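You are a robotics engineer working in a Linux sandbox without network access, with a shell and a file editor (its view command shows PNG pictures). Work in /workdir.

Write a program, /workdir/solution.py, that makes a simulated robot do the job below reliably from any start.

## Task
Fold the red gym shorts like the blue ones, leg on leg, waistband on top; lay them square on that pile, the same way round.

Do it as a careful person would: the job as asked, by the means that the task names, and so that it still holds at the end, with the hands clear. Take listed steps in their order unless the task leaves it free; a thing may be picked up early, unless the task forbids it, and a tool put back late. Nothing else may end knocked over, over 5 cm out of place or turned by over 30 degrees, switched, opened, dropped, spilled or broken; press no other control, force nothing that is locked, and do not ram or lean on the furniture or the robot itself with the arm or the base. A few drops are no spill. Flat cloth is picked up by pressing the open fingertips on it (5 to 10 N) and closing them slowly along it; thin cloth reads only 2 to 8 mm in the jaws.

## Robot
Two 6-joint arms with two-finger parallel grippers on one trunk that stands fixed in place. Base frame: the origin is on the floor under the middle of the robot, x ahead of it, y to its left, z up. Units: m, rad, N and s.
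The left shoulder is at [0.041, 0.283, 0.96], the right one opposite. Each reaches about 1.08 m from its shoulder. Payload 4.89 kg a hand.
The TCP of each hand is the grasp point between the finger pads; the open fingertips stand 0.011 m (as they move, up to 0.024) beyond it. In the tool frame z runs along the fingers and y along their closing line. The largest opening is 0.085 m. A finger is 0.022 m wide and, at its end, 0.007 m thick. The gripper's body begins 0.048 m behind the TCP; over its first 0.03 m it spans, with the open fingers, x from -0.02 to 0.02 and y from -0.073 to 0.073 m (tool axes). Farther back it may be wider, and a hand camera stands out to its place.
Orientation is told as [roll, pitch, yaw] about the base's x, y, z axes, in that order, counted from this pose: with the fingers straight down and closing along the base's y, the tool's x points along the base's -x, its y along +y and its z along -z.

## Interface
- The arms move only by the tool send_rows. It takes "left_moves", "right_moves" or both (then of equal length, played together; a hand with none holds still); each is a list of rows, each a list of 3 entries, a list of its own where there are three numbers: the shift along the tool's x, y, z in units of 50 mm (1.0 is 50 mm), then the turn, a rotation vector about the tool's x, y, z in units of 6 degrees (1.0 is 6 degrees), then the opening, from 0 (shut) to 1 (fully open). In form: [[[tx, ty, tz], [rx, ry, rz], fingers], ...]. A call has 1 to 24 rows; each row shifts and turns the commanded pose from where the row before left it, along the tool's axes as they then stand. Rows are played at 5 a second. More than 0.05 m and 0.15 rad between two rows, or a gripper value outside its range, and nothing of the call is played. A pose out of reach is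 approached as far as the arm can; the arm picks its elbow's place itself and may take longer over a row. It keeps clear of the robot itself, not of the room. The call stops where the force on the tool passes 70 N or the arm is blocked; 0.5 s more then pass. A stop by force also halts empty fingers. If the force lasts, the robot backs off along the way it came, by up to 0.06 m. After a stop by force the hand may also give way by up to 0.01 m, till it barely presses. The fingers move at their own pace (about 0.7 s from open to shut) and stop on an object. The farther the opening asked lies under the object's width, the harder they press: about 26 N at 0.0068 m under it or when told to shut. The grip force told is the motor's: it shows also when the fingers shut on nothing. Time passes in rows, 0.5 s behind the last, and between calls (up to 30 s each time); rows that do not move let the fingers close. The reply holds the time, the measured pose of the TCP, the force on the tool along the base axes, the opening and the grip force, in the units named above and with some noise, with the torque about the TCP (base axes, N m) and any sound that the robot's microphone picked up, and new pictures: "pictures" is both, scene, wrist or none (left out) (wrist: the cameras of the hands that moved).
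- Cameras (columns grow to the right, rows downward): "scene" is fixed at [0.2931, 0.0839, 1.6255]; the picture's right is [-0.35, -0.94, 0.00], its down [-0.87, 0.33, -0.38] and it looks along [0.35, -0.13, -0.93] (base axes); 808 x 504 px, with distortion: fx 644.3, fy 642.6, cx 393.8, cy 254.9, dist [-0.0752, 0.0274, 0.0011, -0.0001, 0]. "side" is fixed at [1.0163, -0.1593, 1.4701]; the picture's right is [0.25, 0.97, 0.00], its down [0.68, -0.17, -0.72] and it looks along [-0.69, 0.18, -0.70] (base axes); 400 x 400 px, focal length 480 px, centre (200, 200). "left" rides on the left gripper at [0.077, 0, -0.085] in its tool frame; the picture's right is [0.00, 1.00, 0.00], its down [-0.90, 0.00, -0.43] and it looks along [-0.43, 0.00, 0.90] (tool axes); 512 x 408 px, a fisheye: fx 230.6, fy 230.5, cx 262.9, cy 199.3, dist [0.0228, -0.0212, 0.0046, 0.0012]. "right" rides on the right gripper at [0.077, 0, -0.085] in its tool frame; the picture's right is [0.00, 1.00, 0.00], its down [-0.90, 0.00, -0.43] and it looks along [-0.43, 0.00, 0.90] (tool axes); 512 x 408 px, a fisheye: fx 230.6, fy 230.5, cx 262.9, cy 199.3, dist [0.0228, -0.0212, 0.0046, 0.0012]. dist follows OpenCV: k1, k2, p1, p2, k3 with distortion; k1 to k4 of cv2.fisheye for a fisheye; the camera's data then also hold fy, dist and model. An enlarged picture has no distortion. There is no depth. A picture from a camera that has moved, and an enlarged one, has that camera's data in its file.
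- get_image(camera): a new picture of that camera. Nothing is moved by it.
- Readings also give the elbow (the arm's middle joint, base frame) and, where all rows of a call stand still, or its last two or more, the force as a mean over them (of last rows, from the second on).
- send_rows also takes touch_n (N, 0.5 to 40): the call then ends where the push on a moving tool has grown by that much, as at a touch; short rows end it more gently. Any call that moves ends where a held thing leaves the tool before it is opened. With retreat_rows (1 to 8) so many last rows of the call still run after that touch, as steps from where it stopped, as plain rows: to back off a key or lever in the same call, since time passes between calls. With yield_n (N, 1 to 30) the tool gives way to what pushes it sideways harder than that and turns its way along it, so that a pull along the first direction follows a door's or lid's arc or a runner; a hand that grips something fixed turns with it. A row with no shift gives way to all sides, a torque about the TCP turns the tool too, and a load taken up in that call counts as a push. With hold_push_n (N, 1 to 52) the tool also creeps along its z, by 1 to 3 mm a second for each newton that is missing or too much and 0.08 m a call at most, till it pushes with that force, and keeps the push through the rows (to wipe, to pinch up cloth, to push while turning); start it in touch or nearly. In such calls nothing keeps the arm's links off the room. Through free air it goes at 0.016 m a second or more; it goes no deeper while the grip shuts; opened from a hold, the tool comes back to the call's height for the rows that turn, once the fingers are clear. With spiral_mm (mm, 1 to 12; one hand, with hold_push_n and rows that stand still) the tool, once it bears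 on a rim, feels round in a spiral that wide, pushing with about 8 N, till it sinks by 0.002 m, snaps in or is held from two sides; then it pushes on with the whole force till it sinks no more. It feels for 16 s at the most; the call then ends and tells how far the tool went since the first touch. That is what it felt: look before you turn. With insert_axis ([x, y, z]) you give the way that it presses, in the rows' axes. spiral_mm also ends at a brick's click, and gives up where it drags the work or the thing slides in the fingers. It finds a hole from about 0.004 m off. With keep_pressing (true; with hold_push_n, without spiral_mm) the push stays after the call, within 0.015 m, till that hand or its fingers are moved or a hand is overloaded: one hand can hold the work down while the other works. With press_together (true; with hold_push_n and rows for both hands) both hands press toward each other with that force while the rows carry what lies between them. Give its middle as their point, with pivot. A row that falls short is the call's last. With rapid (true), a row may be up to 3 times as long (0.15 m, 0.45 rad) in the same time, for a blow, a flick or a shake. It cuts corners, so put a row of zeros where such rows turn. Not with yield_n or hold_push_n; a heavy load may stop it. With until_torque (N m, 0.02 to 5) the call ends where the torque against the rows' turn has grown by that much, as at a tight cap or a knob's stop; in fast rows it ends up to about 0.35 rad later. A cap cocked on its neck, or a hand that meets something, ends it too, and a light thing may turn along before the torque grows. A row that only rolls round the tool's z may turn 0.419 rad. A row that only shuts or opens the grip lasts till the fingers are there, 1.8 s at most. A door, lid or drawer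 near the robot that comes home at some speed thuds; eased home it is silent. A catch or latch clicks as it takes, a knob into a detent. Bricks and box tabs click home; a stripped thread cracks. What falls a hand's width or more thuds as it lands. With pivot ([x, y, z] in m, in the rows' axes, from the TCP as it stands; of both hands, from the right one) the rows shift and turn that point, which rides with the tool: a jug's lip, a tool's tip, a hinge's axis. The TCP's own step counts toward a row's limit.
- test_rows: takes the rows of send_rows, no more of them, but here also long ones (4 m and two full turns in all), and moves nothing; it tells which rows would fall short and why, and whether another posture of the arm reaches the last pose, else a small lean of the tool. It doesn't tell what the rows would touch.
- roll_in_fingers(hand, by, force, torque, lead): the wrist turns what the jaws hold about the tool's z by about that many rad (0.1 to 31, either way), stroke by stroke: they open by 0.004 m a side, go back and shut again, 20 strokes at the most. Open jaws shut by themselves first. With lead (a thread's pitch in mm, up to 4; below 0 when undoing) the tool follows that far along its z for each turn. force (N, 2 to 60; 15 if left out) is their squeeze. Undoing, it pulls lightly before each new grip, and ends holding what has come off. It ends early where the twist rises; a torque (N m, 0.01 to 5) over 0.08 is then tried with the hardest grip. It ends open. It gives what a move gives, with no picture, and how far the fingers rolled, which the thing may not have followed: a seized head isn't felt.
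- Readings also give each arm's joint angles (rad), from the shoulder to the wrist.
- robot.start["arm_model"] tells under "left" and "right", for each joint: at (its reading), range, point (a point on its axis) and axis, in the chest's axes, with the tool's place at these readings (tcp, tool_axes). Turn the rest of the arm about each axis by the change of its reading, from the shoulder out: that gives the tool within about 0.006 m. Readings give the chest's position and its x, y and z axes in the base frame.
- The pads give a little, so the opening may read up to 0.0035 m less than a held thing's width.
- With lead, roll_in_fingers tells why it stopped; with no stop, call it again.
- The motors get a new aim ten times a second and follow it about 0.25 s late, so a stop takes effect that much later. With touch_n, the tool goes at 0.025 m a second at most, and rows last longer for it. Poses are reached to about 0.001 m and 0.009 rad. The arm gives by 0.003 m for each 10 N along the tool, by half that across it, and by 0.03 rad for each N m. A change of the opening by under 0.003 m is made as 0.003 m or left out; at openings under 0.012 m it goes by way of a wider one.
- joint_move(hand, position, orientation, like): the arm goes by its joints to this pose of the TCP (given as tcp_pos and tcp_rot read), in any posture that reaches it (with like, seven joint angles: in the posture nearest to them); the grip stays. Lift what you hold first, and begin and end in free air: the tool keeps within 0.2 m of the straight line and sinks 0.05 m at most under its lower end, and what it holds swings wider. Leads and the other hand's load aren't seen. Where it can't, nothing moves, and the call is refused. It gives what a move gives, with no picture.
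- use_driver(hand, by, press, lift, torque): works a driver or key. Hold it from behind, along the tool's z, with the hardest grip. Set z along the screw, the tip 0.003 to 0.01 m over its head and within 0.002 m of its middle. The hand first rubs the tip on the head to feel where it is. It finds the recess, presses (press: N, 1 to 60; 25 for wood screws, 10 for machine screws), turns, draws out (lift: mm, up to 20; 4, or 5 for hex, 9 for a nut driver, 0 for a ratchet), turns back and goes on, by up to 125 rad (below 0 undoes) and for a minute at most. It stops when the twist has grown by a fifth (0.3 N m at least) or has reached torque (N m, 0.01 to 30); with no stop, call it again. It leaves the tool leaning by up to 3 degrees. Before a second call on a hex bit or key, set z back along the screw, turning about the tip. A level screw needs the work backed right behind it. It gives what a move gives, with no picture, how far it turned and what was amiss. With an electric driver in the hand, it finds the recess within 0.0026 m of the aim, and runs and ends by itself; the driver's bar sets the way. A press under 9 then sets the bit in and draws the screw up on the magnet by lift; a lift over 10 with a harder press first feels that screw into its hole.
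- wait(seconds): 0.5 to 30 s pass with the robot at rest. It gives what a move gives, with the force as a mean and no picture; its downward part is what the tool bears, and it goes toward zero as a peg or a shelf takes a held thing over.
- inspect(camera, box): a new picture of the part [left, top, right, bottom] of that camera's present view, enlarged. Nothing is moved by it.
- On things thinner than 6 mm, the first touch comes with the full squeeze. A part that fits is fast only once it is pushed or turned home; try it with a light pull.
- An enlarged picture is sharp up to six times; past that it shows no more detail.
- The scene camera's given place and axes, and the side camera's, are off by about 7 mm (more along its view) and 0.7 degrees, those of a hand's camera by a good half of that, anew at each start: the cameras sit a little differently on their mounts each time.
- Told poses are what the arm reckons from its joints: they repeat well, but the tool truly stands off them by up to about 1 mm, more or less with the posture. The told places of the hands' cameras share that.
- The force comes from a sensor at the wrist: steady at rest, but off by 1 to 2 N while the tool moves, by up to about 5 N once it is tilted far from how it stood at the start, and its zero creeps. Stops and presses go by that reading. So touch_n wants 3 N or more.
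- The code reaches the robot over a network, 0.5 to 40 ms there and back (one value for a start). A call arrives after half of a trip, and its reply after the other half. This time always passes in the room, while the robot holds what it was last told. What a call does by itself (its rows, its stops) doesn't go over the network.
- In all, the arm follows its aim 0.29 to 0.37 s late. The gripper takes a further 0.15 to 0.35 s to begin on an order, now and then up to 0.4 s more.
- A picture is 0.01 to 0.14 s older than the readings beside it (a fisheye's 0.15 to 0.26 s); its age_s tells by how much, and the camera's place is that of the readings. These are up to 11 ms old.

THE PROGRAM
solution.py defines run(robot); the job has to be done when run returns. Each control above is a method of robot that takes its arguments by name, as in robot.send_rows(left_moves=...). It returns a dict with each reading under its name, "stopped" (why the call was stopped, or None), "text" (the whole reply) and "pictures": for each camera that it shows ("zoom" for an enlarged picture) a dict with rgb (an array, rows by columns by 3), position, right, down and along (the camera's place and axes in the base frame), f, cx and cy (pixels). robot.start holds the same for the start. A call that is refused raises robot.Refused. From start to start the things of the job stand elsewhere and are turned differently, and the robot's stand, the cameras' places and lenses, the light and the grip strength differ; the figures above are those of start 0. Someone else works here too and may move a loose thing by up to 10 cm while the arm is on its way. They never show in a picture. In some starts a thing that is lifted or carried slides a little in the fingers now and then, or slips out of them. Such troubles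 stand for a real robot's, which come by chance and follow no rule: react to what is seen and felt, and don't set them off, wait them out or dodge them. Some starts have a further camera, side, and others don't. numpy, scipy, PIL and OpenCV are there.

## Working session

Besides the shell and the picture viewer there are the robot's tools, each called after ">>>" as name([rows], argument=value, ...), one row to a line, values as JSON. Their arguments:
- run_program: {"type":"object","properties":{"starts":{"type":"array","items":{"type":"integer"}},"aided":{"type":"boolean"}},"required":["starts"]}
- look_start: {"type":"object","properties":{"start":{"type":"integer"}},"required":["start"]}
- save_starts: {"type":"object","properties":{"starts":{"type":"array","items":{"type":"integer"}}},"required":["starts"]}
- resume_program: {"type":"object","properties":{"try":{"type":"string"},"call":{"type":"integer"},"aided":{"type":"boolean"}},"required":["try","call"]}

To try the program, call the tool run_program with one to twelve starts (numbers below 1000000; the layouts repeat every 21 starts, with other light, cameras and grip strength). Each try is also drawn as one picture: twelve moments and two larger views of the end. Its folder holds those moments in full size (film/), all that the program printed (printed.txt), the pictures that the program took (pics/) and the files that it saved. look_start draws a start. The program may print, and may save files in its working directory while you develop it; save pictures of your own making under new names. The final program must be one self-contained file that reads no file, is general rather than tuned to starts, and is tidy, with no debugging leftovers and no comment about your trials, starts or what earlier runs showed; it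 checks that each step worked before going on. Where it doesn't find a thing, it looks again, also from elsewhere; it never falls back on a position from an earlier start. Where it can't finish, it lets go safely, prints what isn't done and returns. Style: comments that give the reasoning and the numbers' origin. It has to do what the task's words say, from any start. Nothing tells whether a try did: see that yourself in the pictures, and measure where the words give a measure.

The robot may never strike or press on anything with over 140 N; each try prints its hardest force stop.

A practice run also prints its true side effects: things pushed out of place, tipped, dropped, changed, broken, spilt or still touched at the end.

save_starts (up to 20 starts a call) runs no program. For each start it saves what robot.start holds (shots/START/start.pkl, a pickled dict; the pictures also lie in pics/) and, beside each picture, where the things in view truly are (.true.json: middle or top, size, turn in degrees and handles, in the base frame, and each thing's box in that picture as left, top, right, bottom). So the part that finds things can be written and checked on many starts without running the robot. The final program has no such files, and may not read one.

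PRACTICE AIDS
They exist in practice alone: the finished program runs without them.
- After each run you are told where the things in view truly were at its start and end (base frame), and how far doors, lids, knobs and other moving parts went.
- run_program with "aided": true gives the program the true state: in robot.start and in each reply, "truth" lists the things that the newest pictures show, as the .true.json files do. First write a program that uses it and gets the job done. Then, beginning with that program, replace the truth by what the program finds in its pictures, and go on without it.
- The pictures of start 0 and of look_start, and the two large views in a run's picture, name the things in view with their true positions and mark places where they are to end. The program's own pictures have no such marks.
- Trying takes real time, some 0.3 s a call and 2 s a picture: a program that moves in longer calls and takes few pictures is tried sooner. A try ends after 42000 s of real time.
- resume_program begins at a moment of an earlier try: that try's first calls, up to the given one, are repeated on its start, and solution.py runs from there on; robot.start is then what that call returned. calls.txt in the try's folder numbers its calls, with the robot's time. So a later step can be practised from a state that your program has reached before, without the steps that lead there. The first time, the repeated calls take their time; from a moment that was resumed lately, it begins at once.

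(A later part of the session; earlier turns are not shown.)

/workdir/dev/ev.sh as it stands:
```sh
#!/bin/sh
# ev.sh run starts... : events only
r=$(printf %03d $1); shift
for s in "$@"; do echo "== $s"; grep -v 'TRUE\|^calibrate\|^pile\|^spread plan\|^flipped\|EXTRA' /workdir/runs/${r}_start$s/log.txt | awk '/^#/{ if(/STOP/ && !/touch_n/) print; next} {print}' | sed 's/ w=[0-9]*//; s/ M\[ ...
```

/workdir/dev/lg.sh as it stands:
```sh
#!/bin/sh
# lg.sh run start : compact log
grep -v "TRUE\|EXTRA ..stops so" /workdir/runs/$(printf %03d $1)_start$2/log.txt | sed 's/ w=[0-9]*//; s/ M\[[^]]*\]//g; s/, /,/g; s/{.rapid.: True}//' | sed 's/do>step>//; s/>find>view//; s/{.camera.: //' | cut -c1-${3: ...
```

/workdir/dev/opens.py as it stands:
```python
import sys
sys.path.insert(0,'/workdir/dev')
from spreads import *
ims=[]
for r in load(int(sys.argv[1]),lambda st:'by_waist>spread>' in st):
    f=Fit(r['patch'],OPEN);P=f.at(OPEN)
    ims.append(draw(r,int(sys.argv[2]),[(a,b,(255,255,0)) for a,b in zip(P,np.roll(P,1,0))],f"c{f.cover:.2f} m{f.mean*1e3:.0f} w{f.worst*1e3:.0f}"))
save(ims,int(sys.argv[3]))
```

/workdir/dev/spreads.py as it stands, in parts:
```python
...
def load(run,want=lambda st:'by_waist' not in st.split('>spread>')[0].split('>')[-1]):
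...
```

```bash
cd /workdir && dev/ev.sh 21 42 61 44 51 49 56 43 54 62 31 34 39 | sed 's/lay plans [^|]*|//'
```

```text
== 42

STEP heap 36.8 | span 0.605
STEP spread 111.9 | seen [0.579 0.054 0.216] | span 0.35
STEP open 139.7 | seen [0.971 0.006 0.023] | waist 0.008 | fold ('left','right') 0.16 0.7 [[0.025,0.016],[0.03,0.037]] | seen half [1.004 0.004 0.011]
STEP halved 169.5 |  RES beyond fold,crotch,waist,seam [ 0.008 0.011 0.011 -0.005] turn -0.009 [1.0373e+00 3.6000e-03 1.5700e-02 1.0000e-04]
== 61

STEP heap 44.4 | span 0.513
STEP spread 129.9 | seen [0.489 0.065 0.225] | span 0.613
STEP spread 213.5 | seen [0.658 0.043 0.199] | span 0.633
STEP spread 243.3 | seen [0.711 0.039 0.145] | span 0.35
STEP open 276.9 | seen [0.944 0.009 0.05 ] | waist 0.02 | span 0.355
STEP open 305.5 | seen [0.993 0.004 0.019] | waist 0.006 | fold ('left','right') 0.08 0.7 [[0.006,0.008],[0.011,0.028]] | seen half [1.023 0.005 0.017]
STEP halved 331.2 |  slid [0.62 0.185 1.392] [1.03 0.005 0.022] | RES beyond fold,crotch,waist,seam [0.019 0.011 0.005 0.015] turn -0.042 [1.0781 0.007 0.0245 0. ] | BACK: the shorts do not lie square on the pile.
STEP heap 379.4 | span 0.645 | FAILED the shorts would not come out neatly folded
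== 44

STEP heap 44.7 | span 0.658
STEP spread 148.9 | seen [0.815 0.03 0.115] | span 0.344
STEP open 186.4 | seen [0.984 0.004 0.014] | waist 0.008 | fold ('left','right') 0.24 0.7 [[0.023,-0.011],[0.023,0.0]] | seen half [1.027 0.005 0.024]
STEP halved 213.5 |  slid [0.592 0.066 3.166] [1.02 0.005 0.022] | BACK: the shorts lie in the tray's way.
STEP halved 232.4 |  BACK: the shorts lie in the tray's way.
STEP heap 235.1 | span 0.657
STEP spread 313.8 | seen [0.769 0.033 0.14 ] | span 0.348
STEP open 351.8 | seen [0.981 0.004 0.016] | waist 0.018 | fold ('left','right') 0.24 0.7 [[0.008,-0.031],[0.011,-0.012]] | seen half [1.029 0.004 0.023]
STEP halved 380.8 |  slid [0.593 0.062 3.175] [1.034 0.004 0.022] | BACK: the shorts lie in the tray's way.
STEP halved 399.9 |  BACK: the shorts lie in the tray's way. | FAILED the shorts would not come out neatly folded
== 51

STEP heap 44.1 | span 0.614
STEP spread 144.1 | seen [0.672 0.045 0.237] | span 0.583
STEP spread 195.5 | seen [0.594 0.05 0.231] | span 0.643
STEP spread 225.7 | seen [0.716 0.038 0.142] | span 0.346
STEP open 260.6 | seen [1.003 0.003 0.011] | waist 0.009 | fold ('left','right') 0.16 0.7 [[0.009,0.009],[0.006,0.002]] | seen half [1.045 0.005 0.026]
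STEP halved 286.8 |  slid [0.509 0.075 2.982] [1.04 0.005 0.022] | RES beyond fold,crotch,waist,seam [0.007 0.008 0.011 0.002] turn -0.012 [1.0402 0.0042 0.0127 0. ]
== 49

STEP heap 37.2 | span 0.528
STEP spread 147.0 | seen [0.572 0.051 0.208] | span 0.321
STEP open 183.9 | seen [0.74 0.033 0.155] | span 0.513
STEP spread 266.2 | seen [0.606 0.047 0.161] | span 0.341
STEP open 301.7 | seen [0.969 0.005 0.042] | waist 0.019 | span 0.369
STEP open 335.2 | seen [0.994 0.004 0.017] | waist 0.013 | fold ('right','left') 0.0 0.7 [[-0.007,0.005],[-0.007,0.002]] | seen half [1.039 0.004 0.022]
STEP halved 361.9 |  RES beyond fold,crotch,waist,seam [0.006 0.01 0.016 0.002] turn 0.001 [1.0676e+00 5.1000e-03 1.4300e-02 1.0000e-04]
== 56

STEP heap 47.8 | span 0.658
STEP spread 157.6 | seen [0.732 0.039 0.138] | span 0.335
STEP open 196.8 | seen [0.994 0.005 0.02 ] | waist 0.021 | fold ('right','left') 0.0 0.7 [[0.01,0.002],[0.015,0.001]] | seen half [0.967 0.006 0.017]
STEP halved 219.4 |  RES beyond fold,crotch,waist,seam [ 0.006 0.005 0.007 -0.007] turn 0.05 [1.0196 0.005 0.0194 0. ]
== 43

STEP heap 46.5 | span 0.585
STEP spread 157.4 | seen [0.698 0.04 0.149] | span 0.35
STEP open 188.0 | seen [0.99 0.006 0.027] | waist 0.006 | fold ('left','right') 0.08 0.7 [[0.008,-0.006],[0.021,0.028]] | seen half [1.01 0.004 0.018]
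STEP halved 215.1 |  RES beyond fold,crotch,waist,seam [ 0.004 0.008 0.006 -0.008] turn 0.027 [1.02 0.0031 0.0095 0. ]
== 54

STEP heap 45.4 | span 0.565
STEP spread 163.3 | seen [0.703 0.036 0.143] | span 0.349
STEP open 195.3 | seen [0.979 0.005 0.017] | waist 0.006 | fold ('left','right') 0.08 0.7 [[0.015,-0.004],[0.029,0.04]] | seen half [1.004 0.004 0.014]
STEP halved 220.3 |  RES beyond fold,crotch,waist,seam [0.007 0.004 0.004 0.001] turn 0.011 [1.0149 0.0038 0.0254 0. ] | BACK: the shorts do not lie square on the pile.
STEP heap 253.2 | span 0.483
STEP spread 340.9 | seen [0.721 0.036 0.152] | span 0.589
STEP spread 377.5 | seen [0.664 0.041 0.16 ] | BACK: the cloth slipped out of the fingers. | FAILED the shorts would not come out neatly folded
== 62

STEP heap 45.5 | span 0.631
STEP spread 153.6 | seen [0.805 0.031 0.11 ] | span 0.332
STEP open 196.9 | seen [0.986 0.005 0.023] | waist 0.017 | fold ('left','right') 0.0 0.7 [[-0.009,-0.013],[-0.005,-0.002]] | seen half [1.023 0.005 0.024]
STEP halved 224.3 |  slid [ 0.533 -0.266 2.853] [1.022 0.005 0.02 ] | RES beyond fold,crotch,waist,seam [0.002 0.005 0.006 0.01 ] turn 0.032 [1.0385 0.0054 0.0176 0. ]
== 31

STEP heap 44.2 | CLASH ['shake_out','spread','hang','carry'] [[ 0.93 -0.11 0.76 -1.19 0.21 -0.52] |  [ 0.93 -0.11 1.05 -1.19 0.49 -0.5 ] |  [ 0.93 -0.1 1.25 -1.22 0.77 -0.6 ] |  [ 0.92 -0.07 1.25 -1.3 0.63 -0.66] |  [ 0.91 -0.04 1.25 -1.39 0.61 -0.69] |  [ 0.91 -0. 1.25 -1.48 0.59 -0.71] |  [ 0.9 0.03 1.25 -1.57 0.56 -0.75] |  [ 0.89 0.06 1.25 -1.65 0.51 -0.79] |  [ 0.88 0.09 1.25 -1.74 0.45 -0.82] |  [ 0.87 0.12 1.25 -1.83 0.38 -0.84] |  [ 0.87 0.15 1.25 -1.92 0.31 -0.84] |  [ 0.86 0.18 1.25 -2. 0.24 -0.82]] [[ 0.96 -0.14 1.05 1.17 0.33 0.1 ] |  [ 0.96 -0.14 1.17 1.17 0.45 0.35] |  [ 0.96 -0.13 1.25 1.14 0.46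 0.77] |  [ 0.94 -0.1 1.25 1.05 0.44 0.75] |  [ 0.93 -0.07 1.25 0.96 0.43 0.75] |  [ 0.92 -0.04 1.25 0.88 0.4 0.77] |  [ 0.91 -0.01 1.25 0.79 0.38 0.79] |  [ 0.9 0.02 1.25 0.7 0.36 0.82] |  [ 0.89 0.05 1.25 0.61 0.34 0.85] |  [ 0.88 0.08 1.25 0.53 0.33 0.88] |  [ 0.87 0.11 1.25 0.44 0.36 0.89] |  [ 0.86 0.14 1.25 0.35 0.39 0.91]] [0.122 0.052 0.011 0.012 0.013 0.014 0.015 0.016 0.018 0.018 0.019 0.019] | BACK: the arms are in each other's way.
STEP heap 149.9 | span 0.586
STEP spread 248.8 | seen [0.405 0.069 0.289] | span 0.645
STEP spread 329.6 | seen [0.707 0.037 0.172] | span 0.317
STEP open 363.1 | seen [0.914 0.011 0.039] | waist 0.019 | span 0.344
STEP open 392.8 | seen [0.9 0.013 0.046] | waist 0.025 | span 0.332 | FAILED the shorts would not come out neatly folded
== 34

STEP heap 37.0 | #47 t=119.7 do>step>shake_out>trail>carry>play n=21 r[0.755,0.021,1.463] F[1.8,0.1,0.0] w0.0 STOP stopped in row 18 (right hand): the held thing left the tool; the commanded pose is now the measured one | BACK: the cloth slipped out of the fingers.
STEP heap 123.0 | span 0.592
STEP spread 200.0 | seen [0.589 0.046 0.227] | span 0.655
STEP spread 231.1 | seen [0.7 0.039 0.144] | span 0.335
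STEP open 267.0 | seen [0.955 0.005 0.016] | waist 0.007 | fold ('left','right') 0.08 0.7 [[0.008,0.005],[0.006,0.0]] | seen half [1.065 0.007 0.032] | BACK: the legs do not lie on each other.
STEP heap 294.7 | span 0.629
STEP spread 375.4 | seen [0.765 0.03 0.146] | span 0.333 | FAILED the shorts would not come out neatly folded
== 39

STEP heap 44.3 | span 0.595
STEP spread 156.4 | seen [0.66 0.042 0.212] | span 0.657
STEP spread 184.9 | seen [0.735 0.039 0.139] | span 0.344
STEP open 217.7 | seen [0.977 0.006 0.027] | waist 0.01 | fold ('right','left') 0.08 0.7 [[0.013,-0.0],[0.014,-0.0]] | seen half [1.135 0.012 0.072] | BACK: the legs do not lie on each other.
STEP heap 246.1 | span 0.646
STEP spread 321.9 | seen [0.779 0.034 0.152] | span 0.349
STEP open 355.6 | seen [0.958 0.007 0.035] | waist 0.008 | fold ('right','left') 0.08 0.7 [[0.016,0.019],[0.017,0.032]] | seen half [1.029 0.005 0.024]
STEP halved 383.1 |  slid [0.532 0.02 2.873] [1.022 0.004 0.025] | RES beyond fold,crotch,waist,seam [ 0.017 0.014 0.007 -0.009] turn -0.013 [1.072 0.0052 0.0146 0. ] | BACK: the shorts do not lie square on the pile. | FAILED the shorts would not come out neatly folded
```

```bash
cd /workdir && python3 dev/sheet.py /tmp/a.png 400 0.22 4 21:42:check_pile 21:51:check_pile 21:49:check_pile 21:56:check_pile 21:43:check_pile 21:62:check_pile 21:39:check_pile 21:54:check_pile 21:61:check_pile 21:31:check_pile 21:34:check_pile
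```

```text
(no output)
```

View /tmp/a.png

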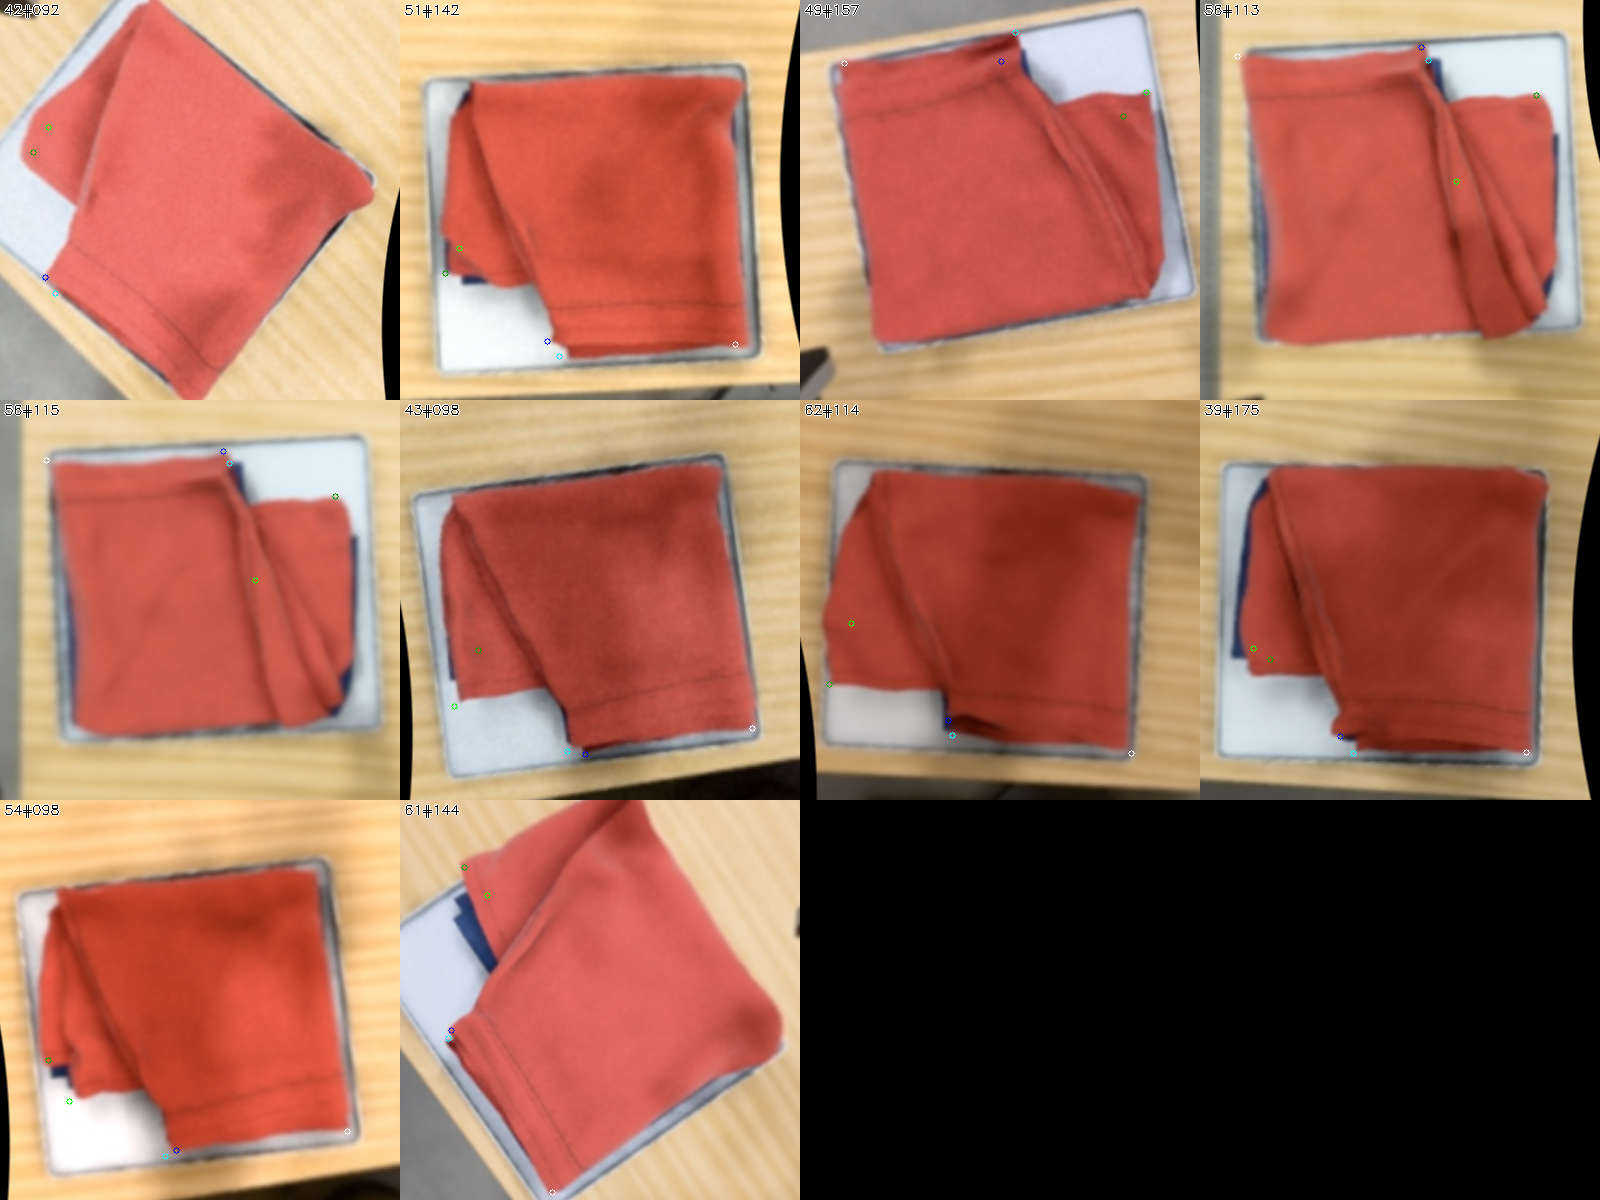

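```bash
cd /workdir && python3 dev/opens.py 21 300 6 && cp /tmp/a.png /tmp/b.png && python3 dev/sheet.py /tmp/a.png 300 0.3 6 $(for s in 42 61 44 51 49 56 43 54 62 34 39; do echo "21:$s:fold_legs>look"; done)
```

```text
(no output)
```

View /tmp/b.png

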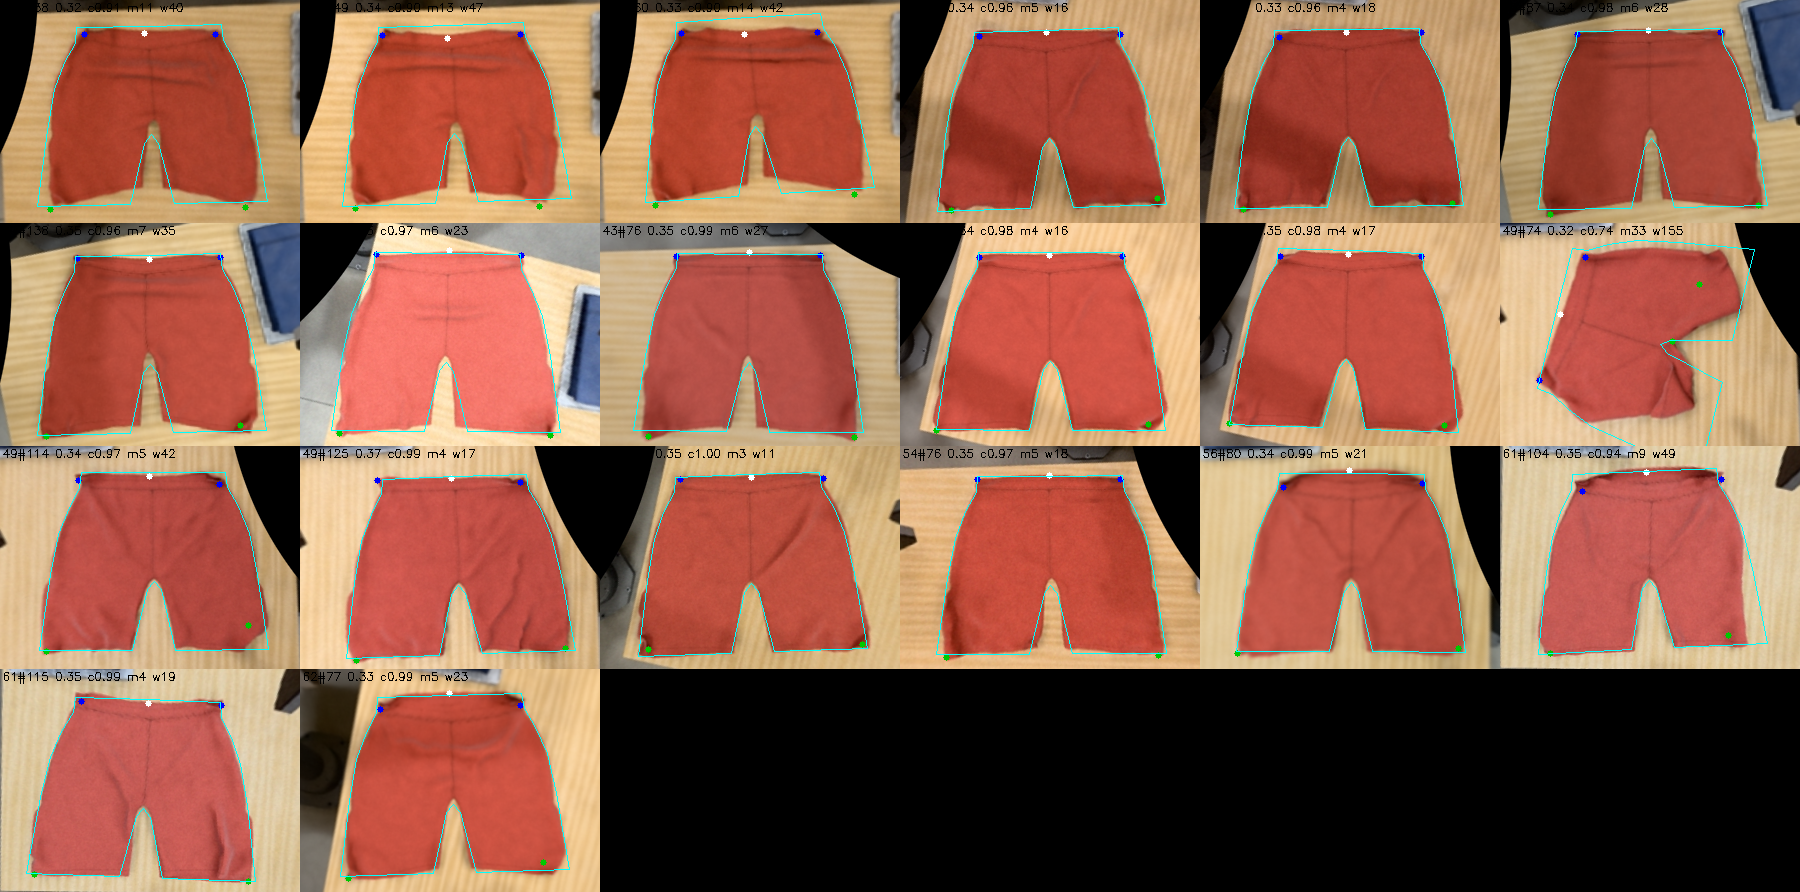

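View /tmp/a.png

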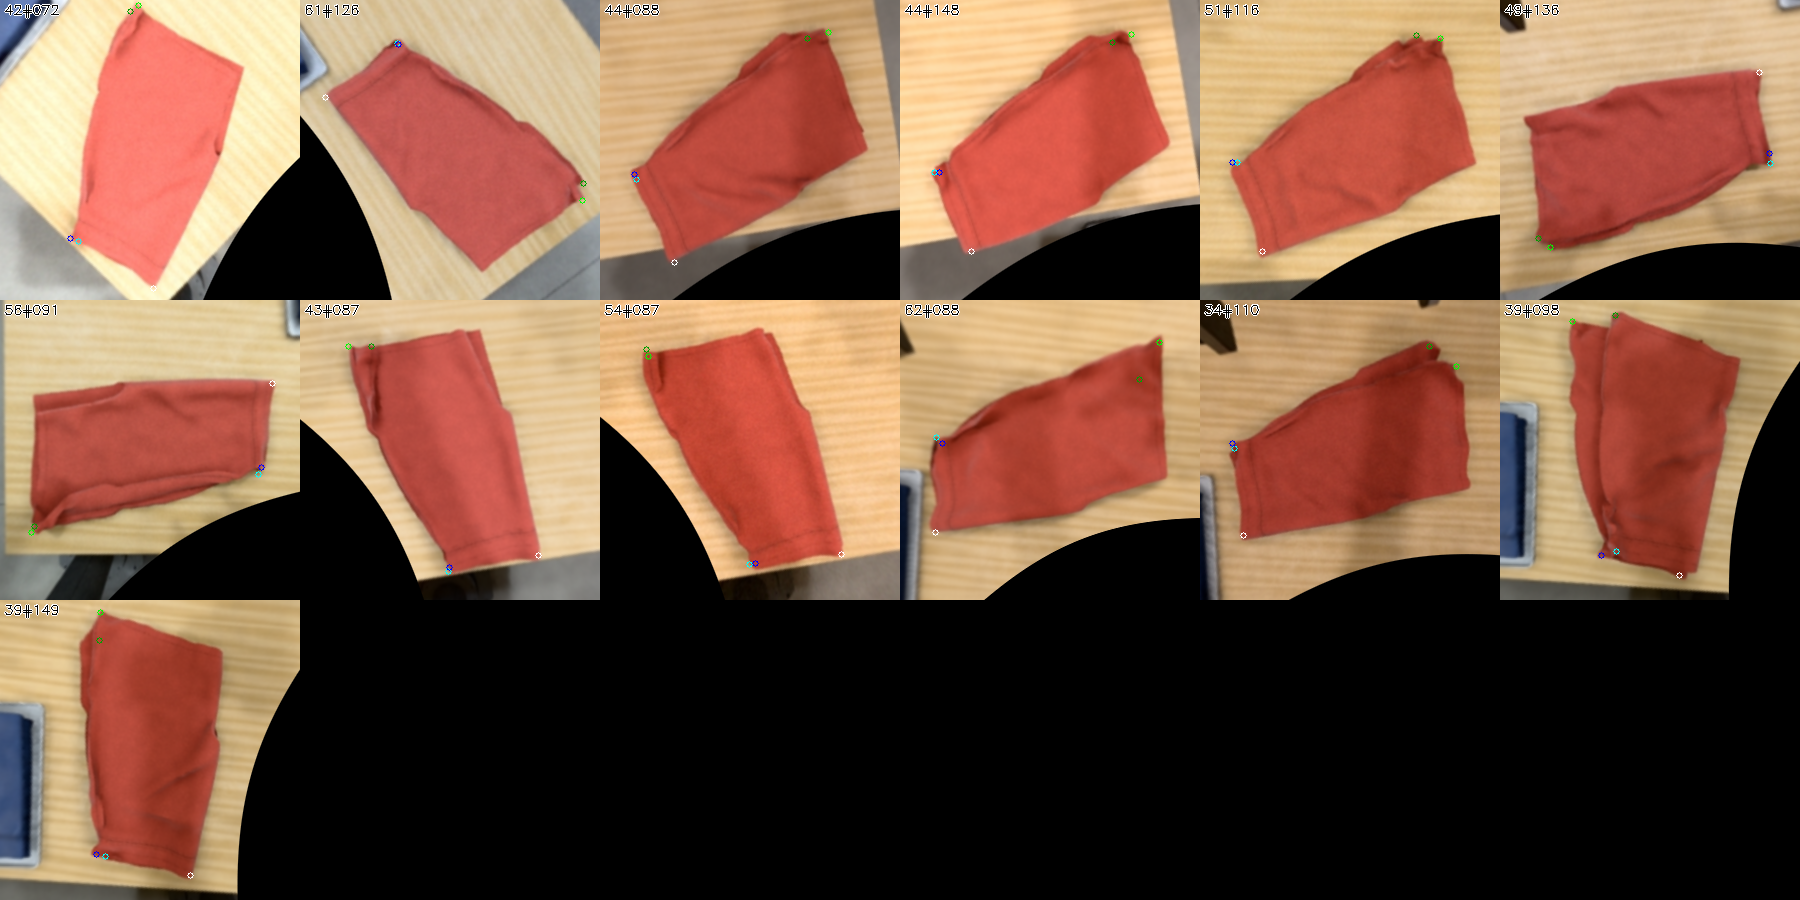

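```bash
cd /workdir && for s in 56 39 34 43; do echo == $s; grep -A2 '^#.*fold_legs>\(take\|carry\|let_go\)' runs/021_start$s/log.txt | grep -v '^--\|get_image' | sed 's/ w=[0-9]*//; s/ M\[[^]]*\]//g; s/, /,/g; s/do>step>go_on_from_open>fold_legs>//' | cut -c1-190 | sed -n 5,15p; done
```

```text
== 56
#83 t=206.5 take>pinch>grip n=7 {'hold_push_n': 7} l[0.935,-0.065,0.778] F[1.2,0.4,7.6] w0.0035 r[0.856,-0.397,0.776] F[-2.1,0.4,7.7] w0.0073 
    TRUE [[0.954,-0.034,0.774],[0.371,-0.025,0.752],[0.471,-0.456,0.771],[0.834,-0.443,0.78]] [0.663,-0.486,0.765] 0.9 0.784
#84 t=209.8 carry>play n=13  l[0.658,-0.081,1.038] F[0.0,-2.2,-1.2] w0.0035 r[0.657,-0.396,0.955] F[0.0,1.6,-0.1] w0.0032 
    TRUE [[0.68,-0.053,1.044],[0.371,-0.025,0.752],[0.471,-0.456,0.77],[0.642,-0.453,0.914]] [0.657,-0.49,0.765] 0.52 1.053
#87 t=212.9 carry>play n=11  l[0.379,-0.087,0.793] F[1.5,-0.5,0.3] w0.0035 r[0.457,-0.406,0.797] F[-1.7,2.8,0.3] w0.0032 
    TRUE [[0.387,-0.059,0.814],[0.369,-0.024,0.751],[0.469,-0.464,0.769],[0.483,-0.473,0.765]] [0.648,-0.494,0.764] 0.46 0.814
#88 t=214.4 let_go>grip n=1  l[0.379,-0.086,0.793] F[1.0,1.7,-0.3] w0.0405 r[0.457,-0.408,0.797] F[-1.4,0.0,0.1] w0.0405 
    TRUE [[0.37,-0.046,0.805],[0.365,-0.023,0.752],[0.47,-0.465,0.769],[0.483,-0.473,0.765]] [0.648,-0.494,0.763] 0.46 0.805
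#89 t=216.1 let_go>lift>play n=5  l[0.342,-0.086,0.908] F[0.3,1.7,0.0] w0.0405 r[0.434,-0.406,0.912] F[-1.4,-0.1,-0.1] w0.0405 
    TRUE [[0.372,-0.046,0.806],[0.365,-0.023,0.752],[0.47,-0.465,0.769],[0.483,-0.473,0.765]] [0.648,-0.494,0.763] 0.46 0.806
#90 t=219.4 look>find>view>travel>play n=13 {'rapid': True} l[0.579,-0.211,1.095] F[-0.8,0.6,0.6] w0.0853 r[0.42,-0.58,1.184] F[-0.4,0.3,-0.3] w0.0853 
== 39
#90 t=230.1 take>pinch>grip n=7 {'hold_push_n': 7} l[0.88,-0.099,0.778] F[0.0,2.3,7.0] w0.0106 r[0.58,0.038,0.778] F[-0.2,1.5,7.1] w0.0036 
    TRUE [[1.06,0.414,0.773],[0.94,-0.117,0.766],[0.513,0.063,0.755],[0.598,0.426,0.76]] [0.549,0.244,0.752] 0.89 0.783
#91 t=234.2 carry>play n=16  l[0.927,0.085,1.024] F[-0.9,0.3,-1.7] w0.0106 r[0.616,0.162,0.959] F[1.3,-0.9,-0.4] w0.0023 
    TRUE [[1.013,0.414,0.775],[0.988,0.065,0.993],[0.548,0.142,0.923],[0.562,0.356,0.76]] [0.525,0.18,0.769] 0.53 1.011
#94 t=237.4 carry>play n=11  l[0.972,0.353,0.793] F[0.8,-0.5,-1.3] w0.0106 r[0.642,0.344,0.799] F[1.8,-0.4,0.0] w0.0023 
    TRUE [[1.013,0.414,0.775],[1.034,0.324,0.775],[0.591,0.324,0.807],[0.56,0.362,0.758]] [0.531,0.211,0.776] 0.51 0.807
#95 t=238.8 let_go>grip n=1  l[0.972,0.354,0.793] F[2.9,-0.1,-1.0] w0.0403 r[0.642,0.344,0.798] F[0.1,0.2,0.0] w0.0403 
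    TRUE [[1.013,0.414,0.774],[1.031,0.333,0.766],[0.593,0.322,0.81],[0.56,0.362,0.759]] [0.529,0.209,0.774] 0.51 0.81
#96 t=240.6 let_go>lift>play n=5  l[0.961,0.389,0.908] F[3.0,0.1,-1.2] w0.0403 r[0.635,0.335,0.914] F[-0.4,-0.3,-1.2] w0.0403 
    TRUE [[1.013,0.414,0.774],[1.031,0.333,0.765],[0.594,0.323,0.81],[0.56,0.362,0.759]] [0.529,0.21,0.774] 0.51 0.81
#97 t=244.2 look>find>view>travel>play n=15 {'rapid': True} l[0.813,0.327,1.094] F[0.4,0.4,0.3] w0.0851 r[0.42,-0.58,1.185] F[0.3,0.2,-0.2] w0.0848 
== 34
#102 t=279.2 take>pinch>grip n=7 {'hold_push_n': 7} l[0.514,0.314,0.776] F[1.5,0.5,6.8] w0.0059 r[0.484,-0.02,0.776] F[-0.1,0.7,6.5] w0.0099 
    TRUE [[0.503,-0.07,0.76],[1.035,0.037,0.773],[0.878,0.449,0.752],[0.51,0.39,0.759]] [0.685,0.425,0.752] 0.88 0.78
#103 t=282.8 carry>play n=15  l[0.63,0.333,0.953] F[-0.5,0.1,-1.0] w0.0033 r[0.683,0.012,1.034] F[-0.5,0.2,-0.6] w0.0097 
    TRUE [[0.686,-0.038,0.988],[0.984,0.071,0.772],[0.79,0.457,0.753],[0.616,0.407,0.918]] [0.601,0.422,0.755] 0.51 1.024
#106 t=285.9 carry>play n=11  l[0.83,0.375,0.794] F[0.2,-1.5,0.3] w0.0033 r[0.934,0.052,0.798] F[0.8,0.9,-0.7] w0.0029 
    TRUE [[0.957,0.018,0.754],[0.985,0.071,0.773],[0.791,0.458,0.752],[0.795,0.445,0.782]] [0.622,0.427,0.773] 0.49 0.803
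#107 t=287.4 let_go>grip n=1  l[0.83,0.376,0.794] F[0.1,-1.2,0.4] w0.04 r[0.934,0.052,0.798] F[1.6,0.1,-0.9] w0.04 
    TRUE [[0.955,0.012,0.753],[0.984,0.071,0.773],[0.791,0.458,0.752],[0.796,0.444,0.78]] [0.622,0.427,0.772] 0.49 0.785
#108 t=289.0 let_go>lift>play n=5  l[0.856,0.382,0.913] F[0.9,-0.6,0.0] w0.04 r[0.924,0.031,0.912] F[1.8,-0.3,-1.3] w0.04 
    TRUE [[0.955,0.012,0.753],[0.984,0.071,0.773],[0.791,0.458,0.752],[0.797,0.444,0.779]] [0.622,0.427,0.772] 0.49 0.784
#109 t=292.5 look>find>view>travel>play n=14 {'rapid': True} l[0.821,0.214,1.094] F[-0.4,0.7,-0.1] w0.0847 r[0.42,-0.58,1.183] F[0.8,0.7,0.3] w0.0851 
== 43
#79 t=201.4 take>pinch>grip n=7 {'hold_push_n': 7} l[0.636,-0.296,0.776] F[1.0,-1.6,7.0] w0.0029 r[0.962,-0.307,0.778] F[-2.6,-0.5,5.6] w0.0039 
    TRUE [[0.96,0.229,0.763],[1.026,-0.301,0.754],[0.559,-0.304,0.756],[0.506,0.067,0.762]] [0.526,-0.119,0.752] 0.9 0.785
#80 t=205.4 carry>play n=15  l[0.622,-0.17,0.962] F[1.6,0.4,-0.4] w0.0023 r[0.942,-0.132,1.01] F[-1.5,-1.4,-2.0] w0.0036 
    TRUE [[0.94,0.182,0.763],[1.005,-0.124,0.98],[0.562,-0.209,0.939],[0.512,-0.007,0.762]] [0.53,-0.19,0.758] 0.53 1.01
#83 t=208.9 carry>play n=11  l[0.583,0.025,0.792] F[3.5,3.6,-0.4] w0.0023 r[0.874,0.154,0.794] F[-2.1,-2.8,0.0] w0.0036 
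    TRUE [[0.944,0.19,0.763],[0.941,0.136,0.786],[0.516,-0.007,0.784],[0.511,-0.007,0.761]] [0.538,-0.177,0.772] 0.47 0.805
#84 t=210.4 let_go>grip n=1  l[0.583,0.025,0.792] F[2.1,2.1,0.1] w0.0403 r[0.875,0.155,0.795] F[0.5,-1.8,-0.4] w0.0395 
    TRUE [[0.944,0.192,0.763],[0.941,0.142,0.773],[0.517,-0.005,0.784],[0.511,-0.007,0.761]] [0.538,-0.179,0.768] 0.47 0.788
#85 t=212.2 let_go>lift>play n=5  l[0.567,0.062,0.906] F[1.8,2.3,-0.8] w0.0403 r[0.844,0.16,0.91] F[0.4,-0.7,-1.2] w0.0395 
    TRUE [[0.944,0.192,0.763],[0.941,0.142,0.773],[0.517,-0.005,0.784],[0.511,-0.007,0.761]] [0.538,-0.179,0.767] 0.47 0.789
#86 t=215.1 look>find>view>travel>play n=11 {'rapid': True} l[0.42,0.58,1.182] F[-0.1,0.0,0.2] w0.0853 r[0.796,-0.07,1.093] F[-0.4,-1.6,-0.7] w0.0853 
```

```bash
cd /workdir && dev/lg.sh 21 31 170 | sed -n 22,62p; python3 dev/sheet.py /tmp/a.png 225 0.42 8 $(for s in 42 61 44 51 49 56 43 54 62 31 34 39; do echo "21:$s:trail"; done)
```

```text
#18 t=30.8 do>calibrate>travel>play n=15  l[0.42,0.58,1.184] F[-0.1,0.4,-0.4] w0.0851 r[0.608,0.06,1.134] F[0.3,-0.4,0.2] w0.0851 
#19 get_image do>calibrate>picture 'right'}
calibrate right [ 0.00626036 -0.00381866] 0.000829670751964018 206
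#20 t=34.5 do>calibrate>travel>play n=15  l[0.42,0.58,1.184] F[0.2,0.2,-0.3] w0.0851 r[0.695,-0.062,1.134] F[-0.2,0.0,0.6] w0.0851 
#21 get_image do>calibrate>picture 'right'}
#22 t=38.2 do>calibrate>travel>play n=15  l[0.42,0.58,1.184] F[0.1,0.0,-0.3] w0.0851 r[0.608,0.061,1.134] F[-0.1,-0.5,0.1] w0.0851 
#23 get_image do>calibrate>picture 'right'}
calibrate right [ 0.0001238  -0.00047225] 0.0008784495259576941 207
#24 t=41.4 do>look_at_pile>travel>play n=12  l[0.732,0.592,1.156] F[0.0,0.3,0.2] w0.0851 r[0.421,-0.58,1.186] F[0.2,0.1,0.1] w0.0851 
#25 get_image do>look_at_pile>picture 'left'}
pile -1 [0.506 0.465 3.023] [np.float64(0.009),np.float64(0.0026)]
#26 t=44.2 do>look>travel>play n=10  l[0.743,0.043,1.032] F[0.1,0.3,-0.2] w0.0851 r[0.42,-0.581,1.184] F[0.0,-0.2,0.3] w0.0851 
#27 get_image do>look>picture 'left'}
spread plan [0.726 0.352 1.571] 0.006 room 0.034
spread plan [1.014 0.112 0.   ] 0.0007 room 0.048
spread plan [0.558 0.328 2.749] 0.0034 room 0.068
spread plan [0.966 0.16  0.   ] 0.0 room 0.088
spread plan [0.558 0.328 2.749] 0.0034 room 0.068
spread plan [0.99  0.256 6.152] 0.0 room 0.12
STEP heap 44.2
#28 t=63.5 shake_out>move_tray>look_at_pile>travel>play n=10  l[0.73,0.575,1.155] F[0.2,-0.2,-0.2] w0.0851 r[0.42,-0.58,1.184] F[0.1,0.1,0.5] w0.0851 
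#29 get_image shake_out>move_tray>look_at_pile>picture 'left'}
pile -1 [0.506 0.464 3.022] [np.float64(0.0089),np.float64(0.0026)]
#30 t=65.9 shake_out>move_tray>push_tray>travel>play n=8  l[0.627,0.377,0.906] F[-0.1,0.2,0.3] w0.0851 
#31 t=67.4 shake_out>move_tray>push_tray>play n=4  l[0.629,0.377,0.812] F[-0.4,0.4,0.4] w0.0851 
#32 t=69.9 shake_out>move_tray>push_tray>play n=3 {'touch_n': 12} l[0.629,0.377,0.765] F[0.8,-0.1,0.3] w0.0851 
#33 t=72.8 shake_out>move_tray>push_tray>play n=11  l[0.648,0.552,0.765] F[0.3,0.0,0.2] w0.0851 
#34 t=74.7 shake_out>move_tray>push_tray>lift>play n=6  l[0.649,0.552,0.915] F[0.0,0.2,-0.3] w0.0851 
#35 t=76.9 shake_out>move_tray>look_at_pile>travel>play n=8  l[0.68,0.831,1.154] F[0.4,0.1,0.2] w0.0851 r[0.42,-0.58,1.184] F[0.4,0.0,0.3] w0.0851 
#36 get_image shake_out>move_tray>look_at_pile>picture 'left'}
pile -1 [0.523 0.618 3.032] [np.float64(0.0086),np.float64(0.0026)]
#37 t=80.2 shake_out>move_tray>look>travel>play n=12  l[0.421,0.579,1.184] F[0.7,0.8,0.1] w0.0851 r[0.745,0.008,1.091] F[0.1,-0.4,0.1] w0.0851 
#38 get_image shake_out>move_tray>look>picture 'right'}
#39 t=81.9 shake_out>take>pinch>travel>play n=5  l[0.42,0.58,1.184] F[0.0,0.2,0.2] w0.0851 r[0.612,-0.1,0.914] F[0.4,0.4,0.6] w0.04 
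#40 t=83.7 shake_out>take>pinch>play n=6  r[0.615,-0.1,0.786] F[0.3,-0.6,9.2] w0.0403 
#41 t=87.2 shake_out>take>pinch>grip n=7 {'hold_push_n': 7} r[0.615,-0.099,0.786] F[2.4,1.5,7.0] w0.0031 
#42 t=92.3 shake_out>trail>carry>play n=22  r[0.727,0.049,1.482] F[1.9,2.7,-0.8] w0.0025 
#43 t=95.2 shake_out>trail>carry>play n=11  r[0.954,-0.123,0.865] F[0.3,0.7,0.4] w0.002 
#44 t=96.6 shake_out>trail>let_go>grip n=1  r[0.954,-0.123,0.865] F[0.3,0.3,0.7] w0.04 
#45 t=97.9 shake_out>trail>let_go>lift>play n=3  r[0.945,-0.126,0.919] F[0.6,0.0,0.7] w0.04 
#46 t=101.0 shake_out>trail>view>travel>play n=12  l[0.652,0.238,1.034] F[0.2,-0.3,0.3] w0.0851 r[0.42,-0.58,1.182] F[0.3,0.0,0.2] w0.0851 
```

View /tmp/a.png

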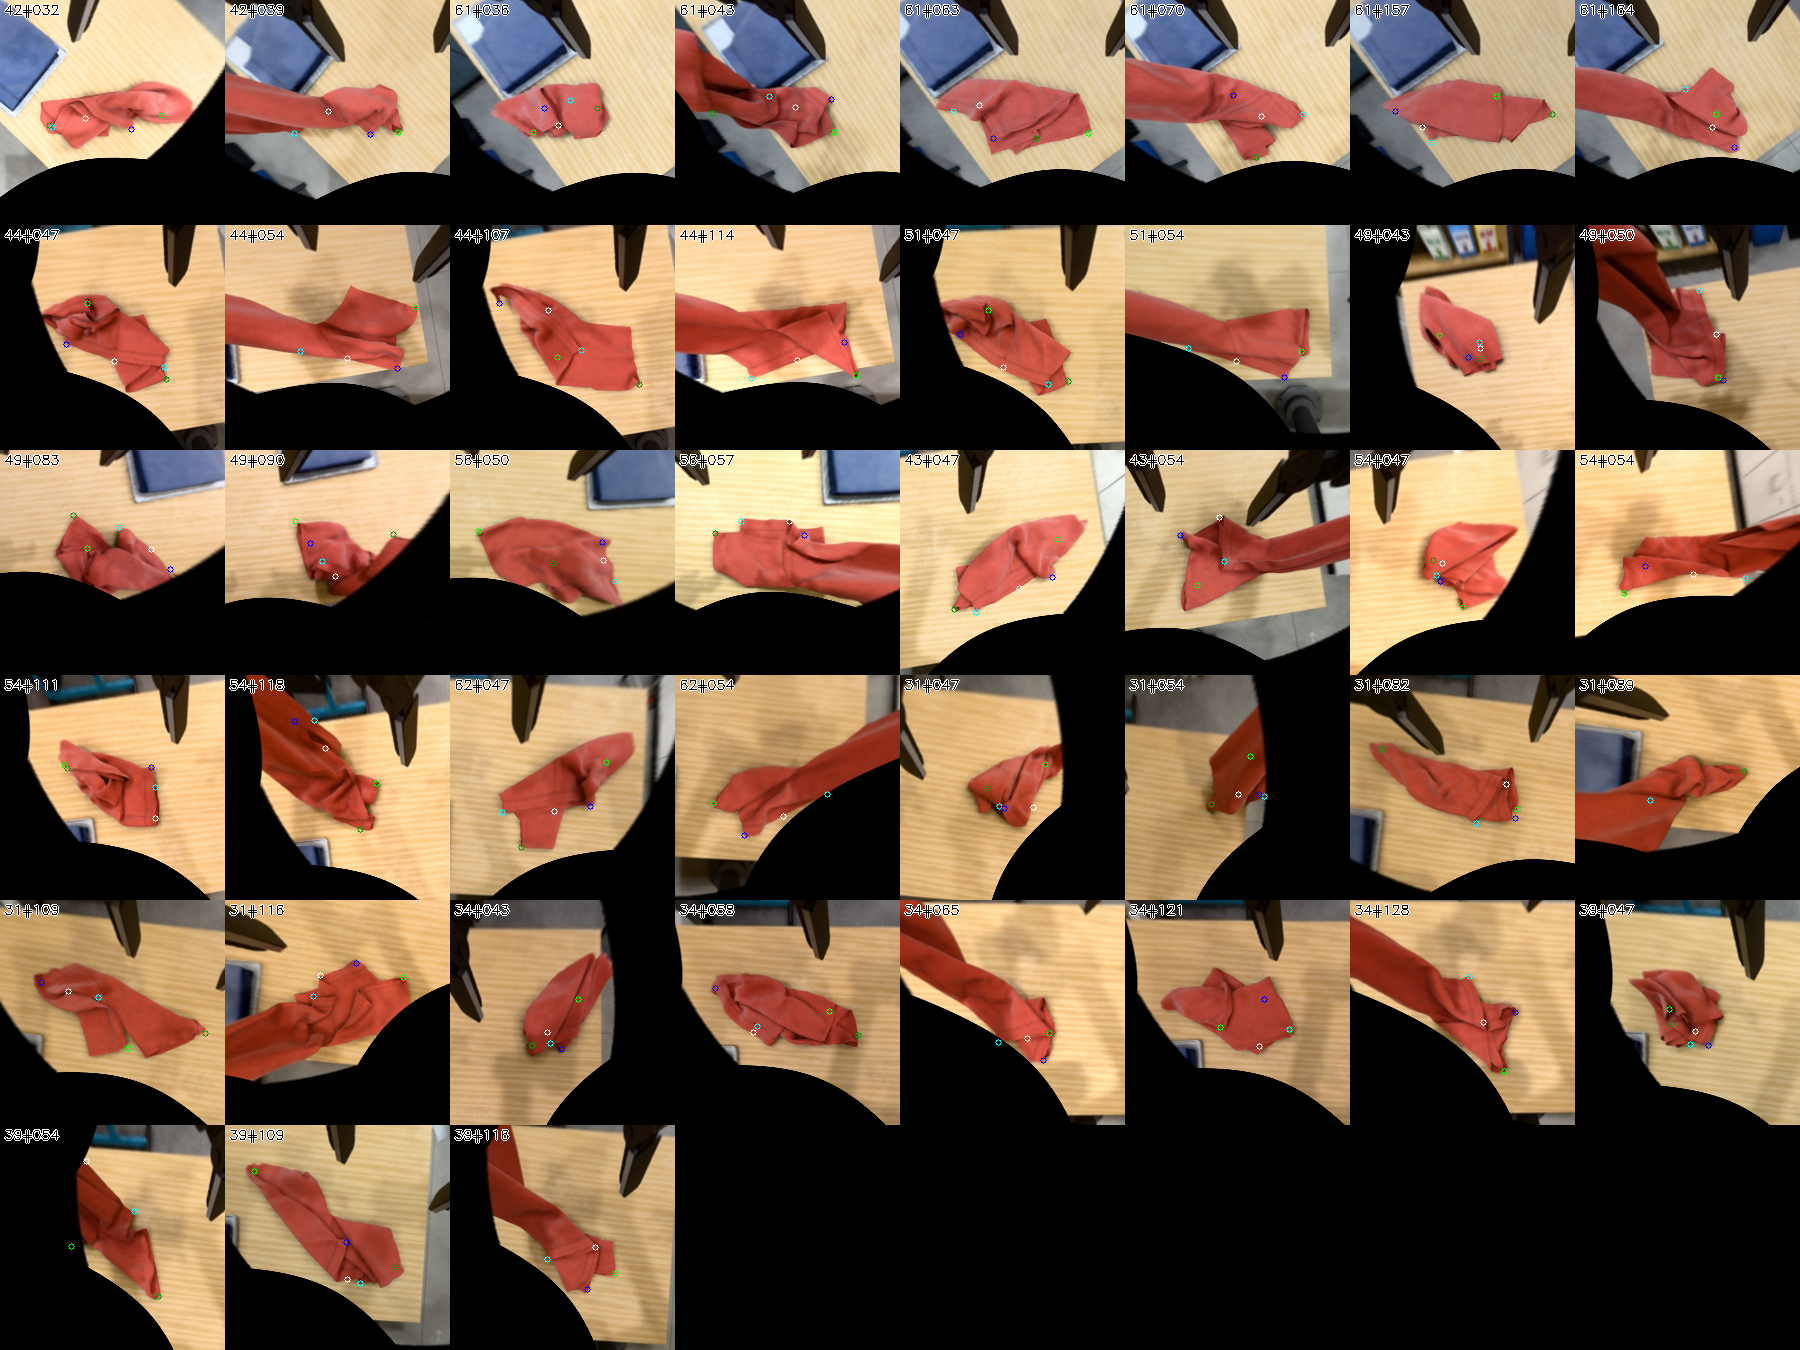

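```bash
cd /workdir && for d in runs/019* runs/021*; do grep "fold_legs>take.*hold_push\|fold_legs>carry" $d/log.txt | sed 's/.* w\(0[0-9.]*\) r.* w\(0[0-9.]*\).*/\1,\2/' | tr '\n' ' ' | sed "s|^|${d#runs/} |"; grep 'seen half' $d/log.txt | sed 's/.*\] \[/[/' | tr '\n' ' '; echo; done | grep .; python3 - <<'E'
import glob,pickle,cv2,numpy as np
ims=[]
for s in (56,39,34,43,42,54,51,62):
    fs=[f for f in sorted(glob.glob(f'runs/021_start{s}/my/[0-9]*.pkl')) if 'lower_seam' in pickle.load(open(f,'rb'))['stack']][:2]
    for f in fs:
        d=pickle.load(open(f,'rb'));h,c=list(d['pictures'].items())[0]
        im=cv2.resize(c['rgb'][130:370,100:420,::-1],(440,330));cv2.putText(im,f'{s} {h}',(4,16),0,0.6,(0,255,0),2);ims.append(im)
cv2.imwrite('/tmp/a.png',np.vstack([np.hstack(ims[i:i+4]) for i in range(0,16,4)]))
E
```

```text
019_start21 0.0023,0.0026 0.0023,0.0023 0.0023,0.0023 [0.977 0.005 0.013] 
019_start22 0.0023,0.0043 0.0023,0.0031 0.0023,0.0031 [1.014 0.004 0.017] 
019_start24 0.0036,0.0024 0.0036,0.0024 0.0032,0.0024 [1.044 0.005 0.018] 
019_start26 0.0024,0.0019 0.0024,0.0019 0.0024,0.0019 [1.005 0.005 0.025] 
019_start27 0.0029,0.0029 0.0029,0.0029 0.0029,0.0029 [1.013 0.006 0.021] 
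019_start29 0.0031,0.0031 0.0031,0.0031 0.0031,0.0031 [0.974 0.004 0.012] 
019_start35 0.0038,0.0026 0.0035,0.0026 0.0035,0.0026 
021_start34 0.0059,0.0099 0.0033,0.0097 0.0033,0.0029 [1.065 0.007 0.032] 
021_start39 0.0106,0.0036 0.0106,0.0023 0.0106,0.0023 0.0043,0.0059 0.0026,0.0026 0.0033,0.0026 [1.135 0.012 0.072] [1.029 0.005 0.024] 
021_start42 0.0032,0.0044 0.0032,0.004 0.0032,0.004 [1.004 0.004 0.011] 
021_start43 0.0029,0.0039 0.0023,0.0036 0.0023,0.0036 [1.01  0.004 0.018] 
021_start44 0.0032,0.0024 0.0032,0.0024 0.0032,0.0024 0.0032,0.0032 0.0028,0.0032 0.0028,0.0032 [1.027 0.005 0.024] [1.029 0.004 0.023] 
021_start49 0.0028,0.0036 0.0028,0.0032 0.0028,0.0032 [1.039 0.004 0.022] 
021_start51 0.0048,0.0036 0.0032,0.0032 0.0036,0.0032 [1.045 0.005 0.026] 
021_start54 0.0032,0.0032 0.0032,0.0032 0.0032,0.0032 [1.004 0.004 0.014] 
021_start56 0.0035,0.0073 0.0035,0.0032 0.0035,0.0032 [0.967 0.006 0.017] 
021_start61 0.0067,0.0029 0.0035,0.0029 0.0035,0.0029 [1.023 0.005 0.017] 
021_start62 0.0068,0.0061 0.0034,0.0023 0.0034,0.0023 [1.023 0.005 0.024] 
```

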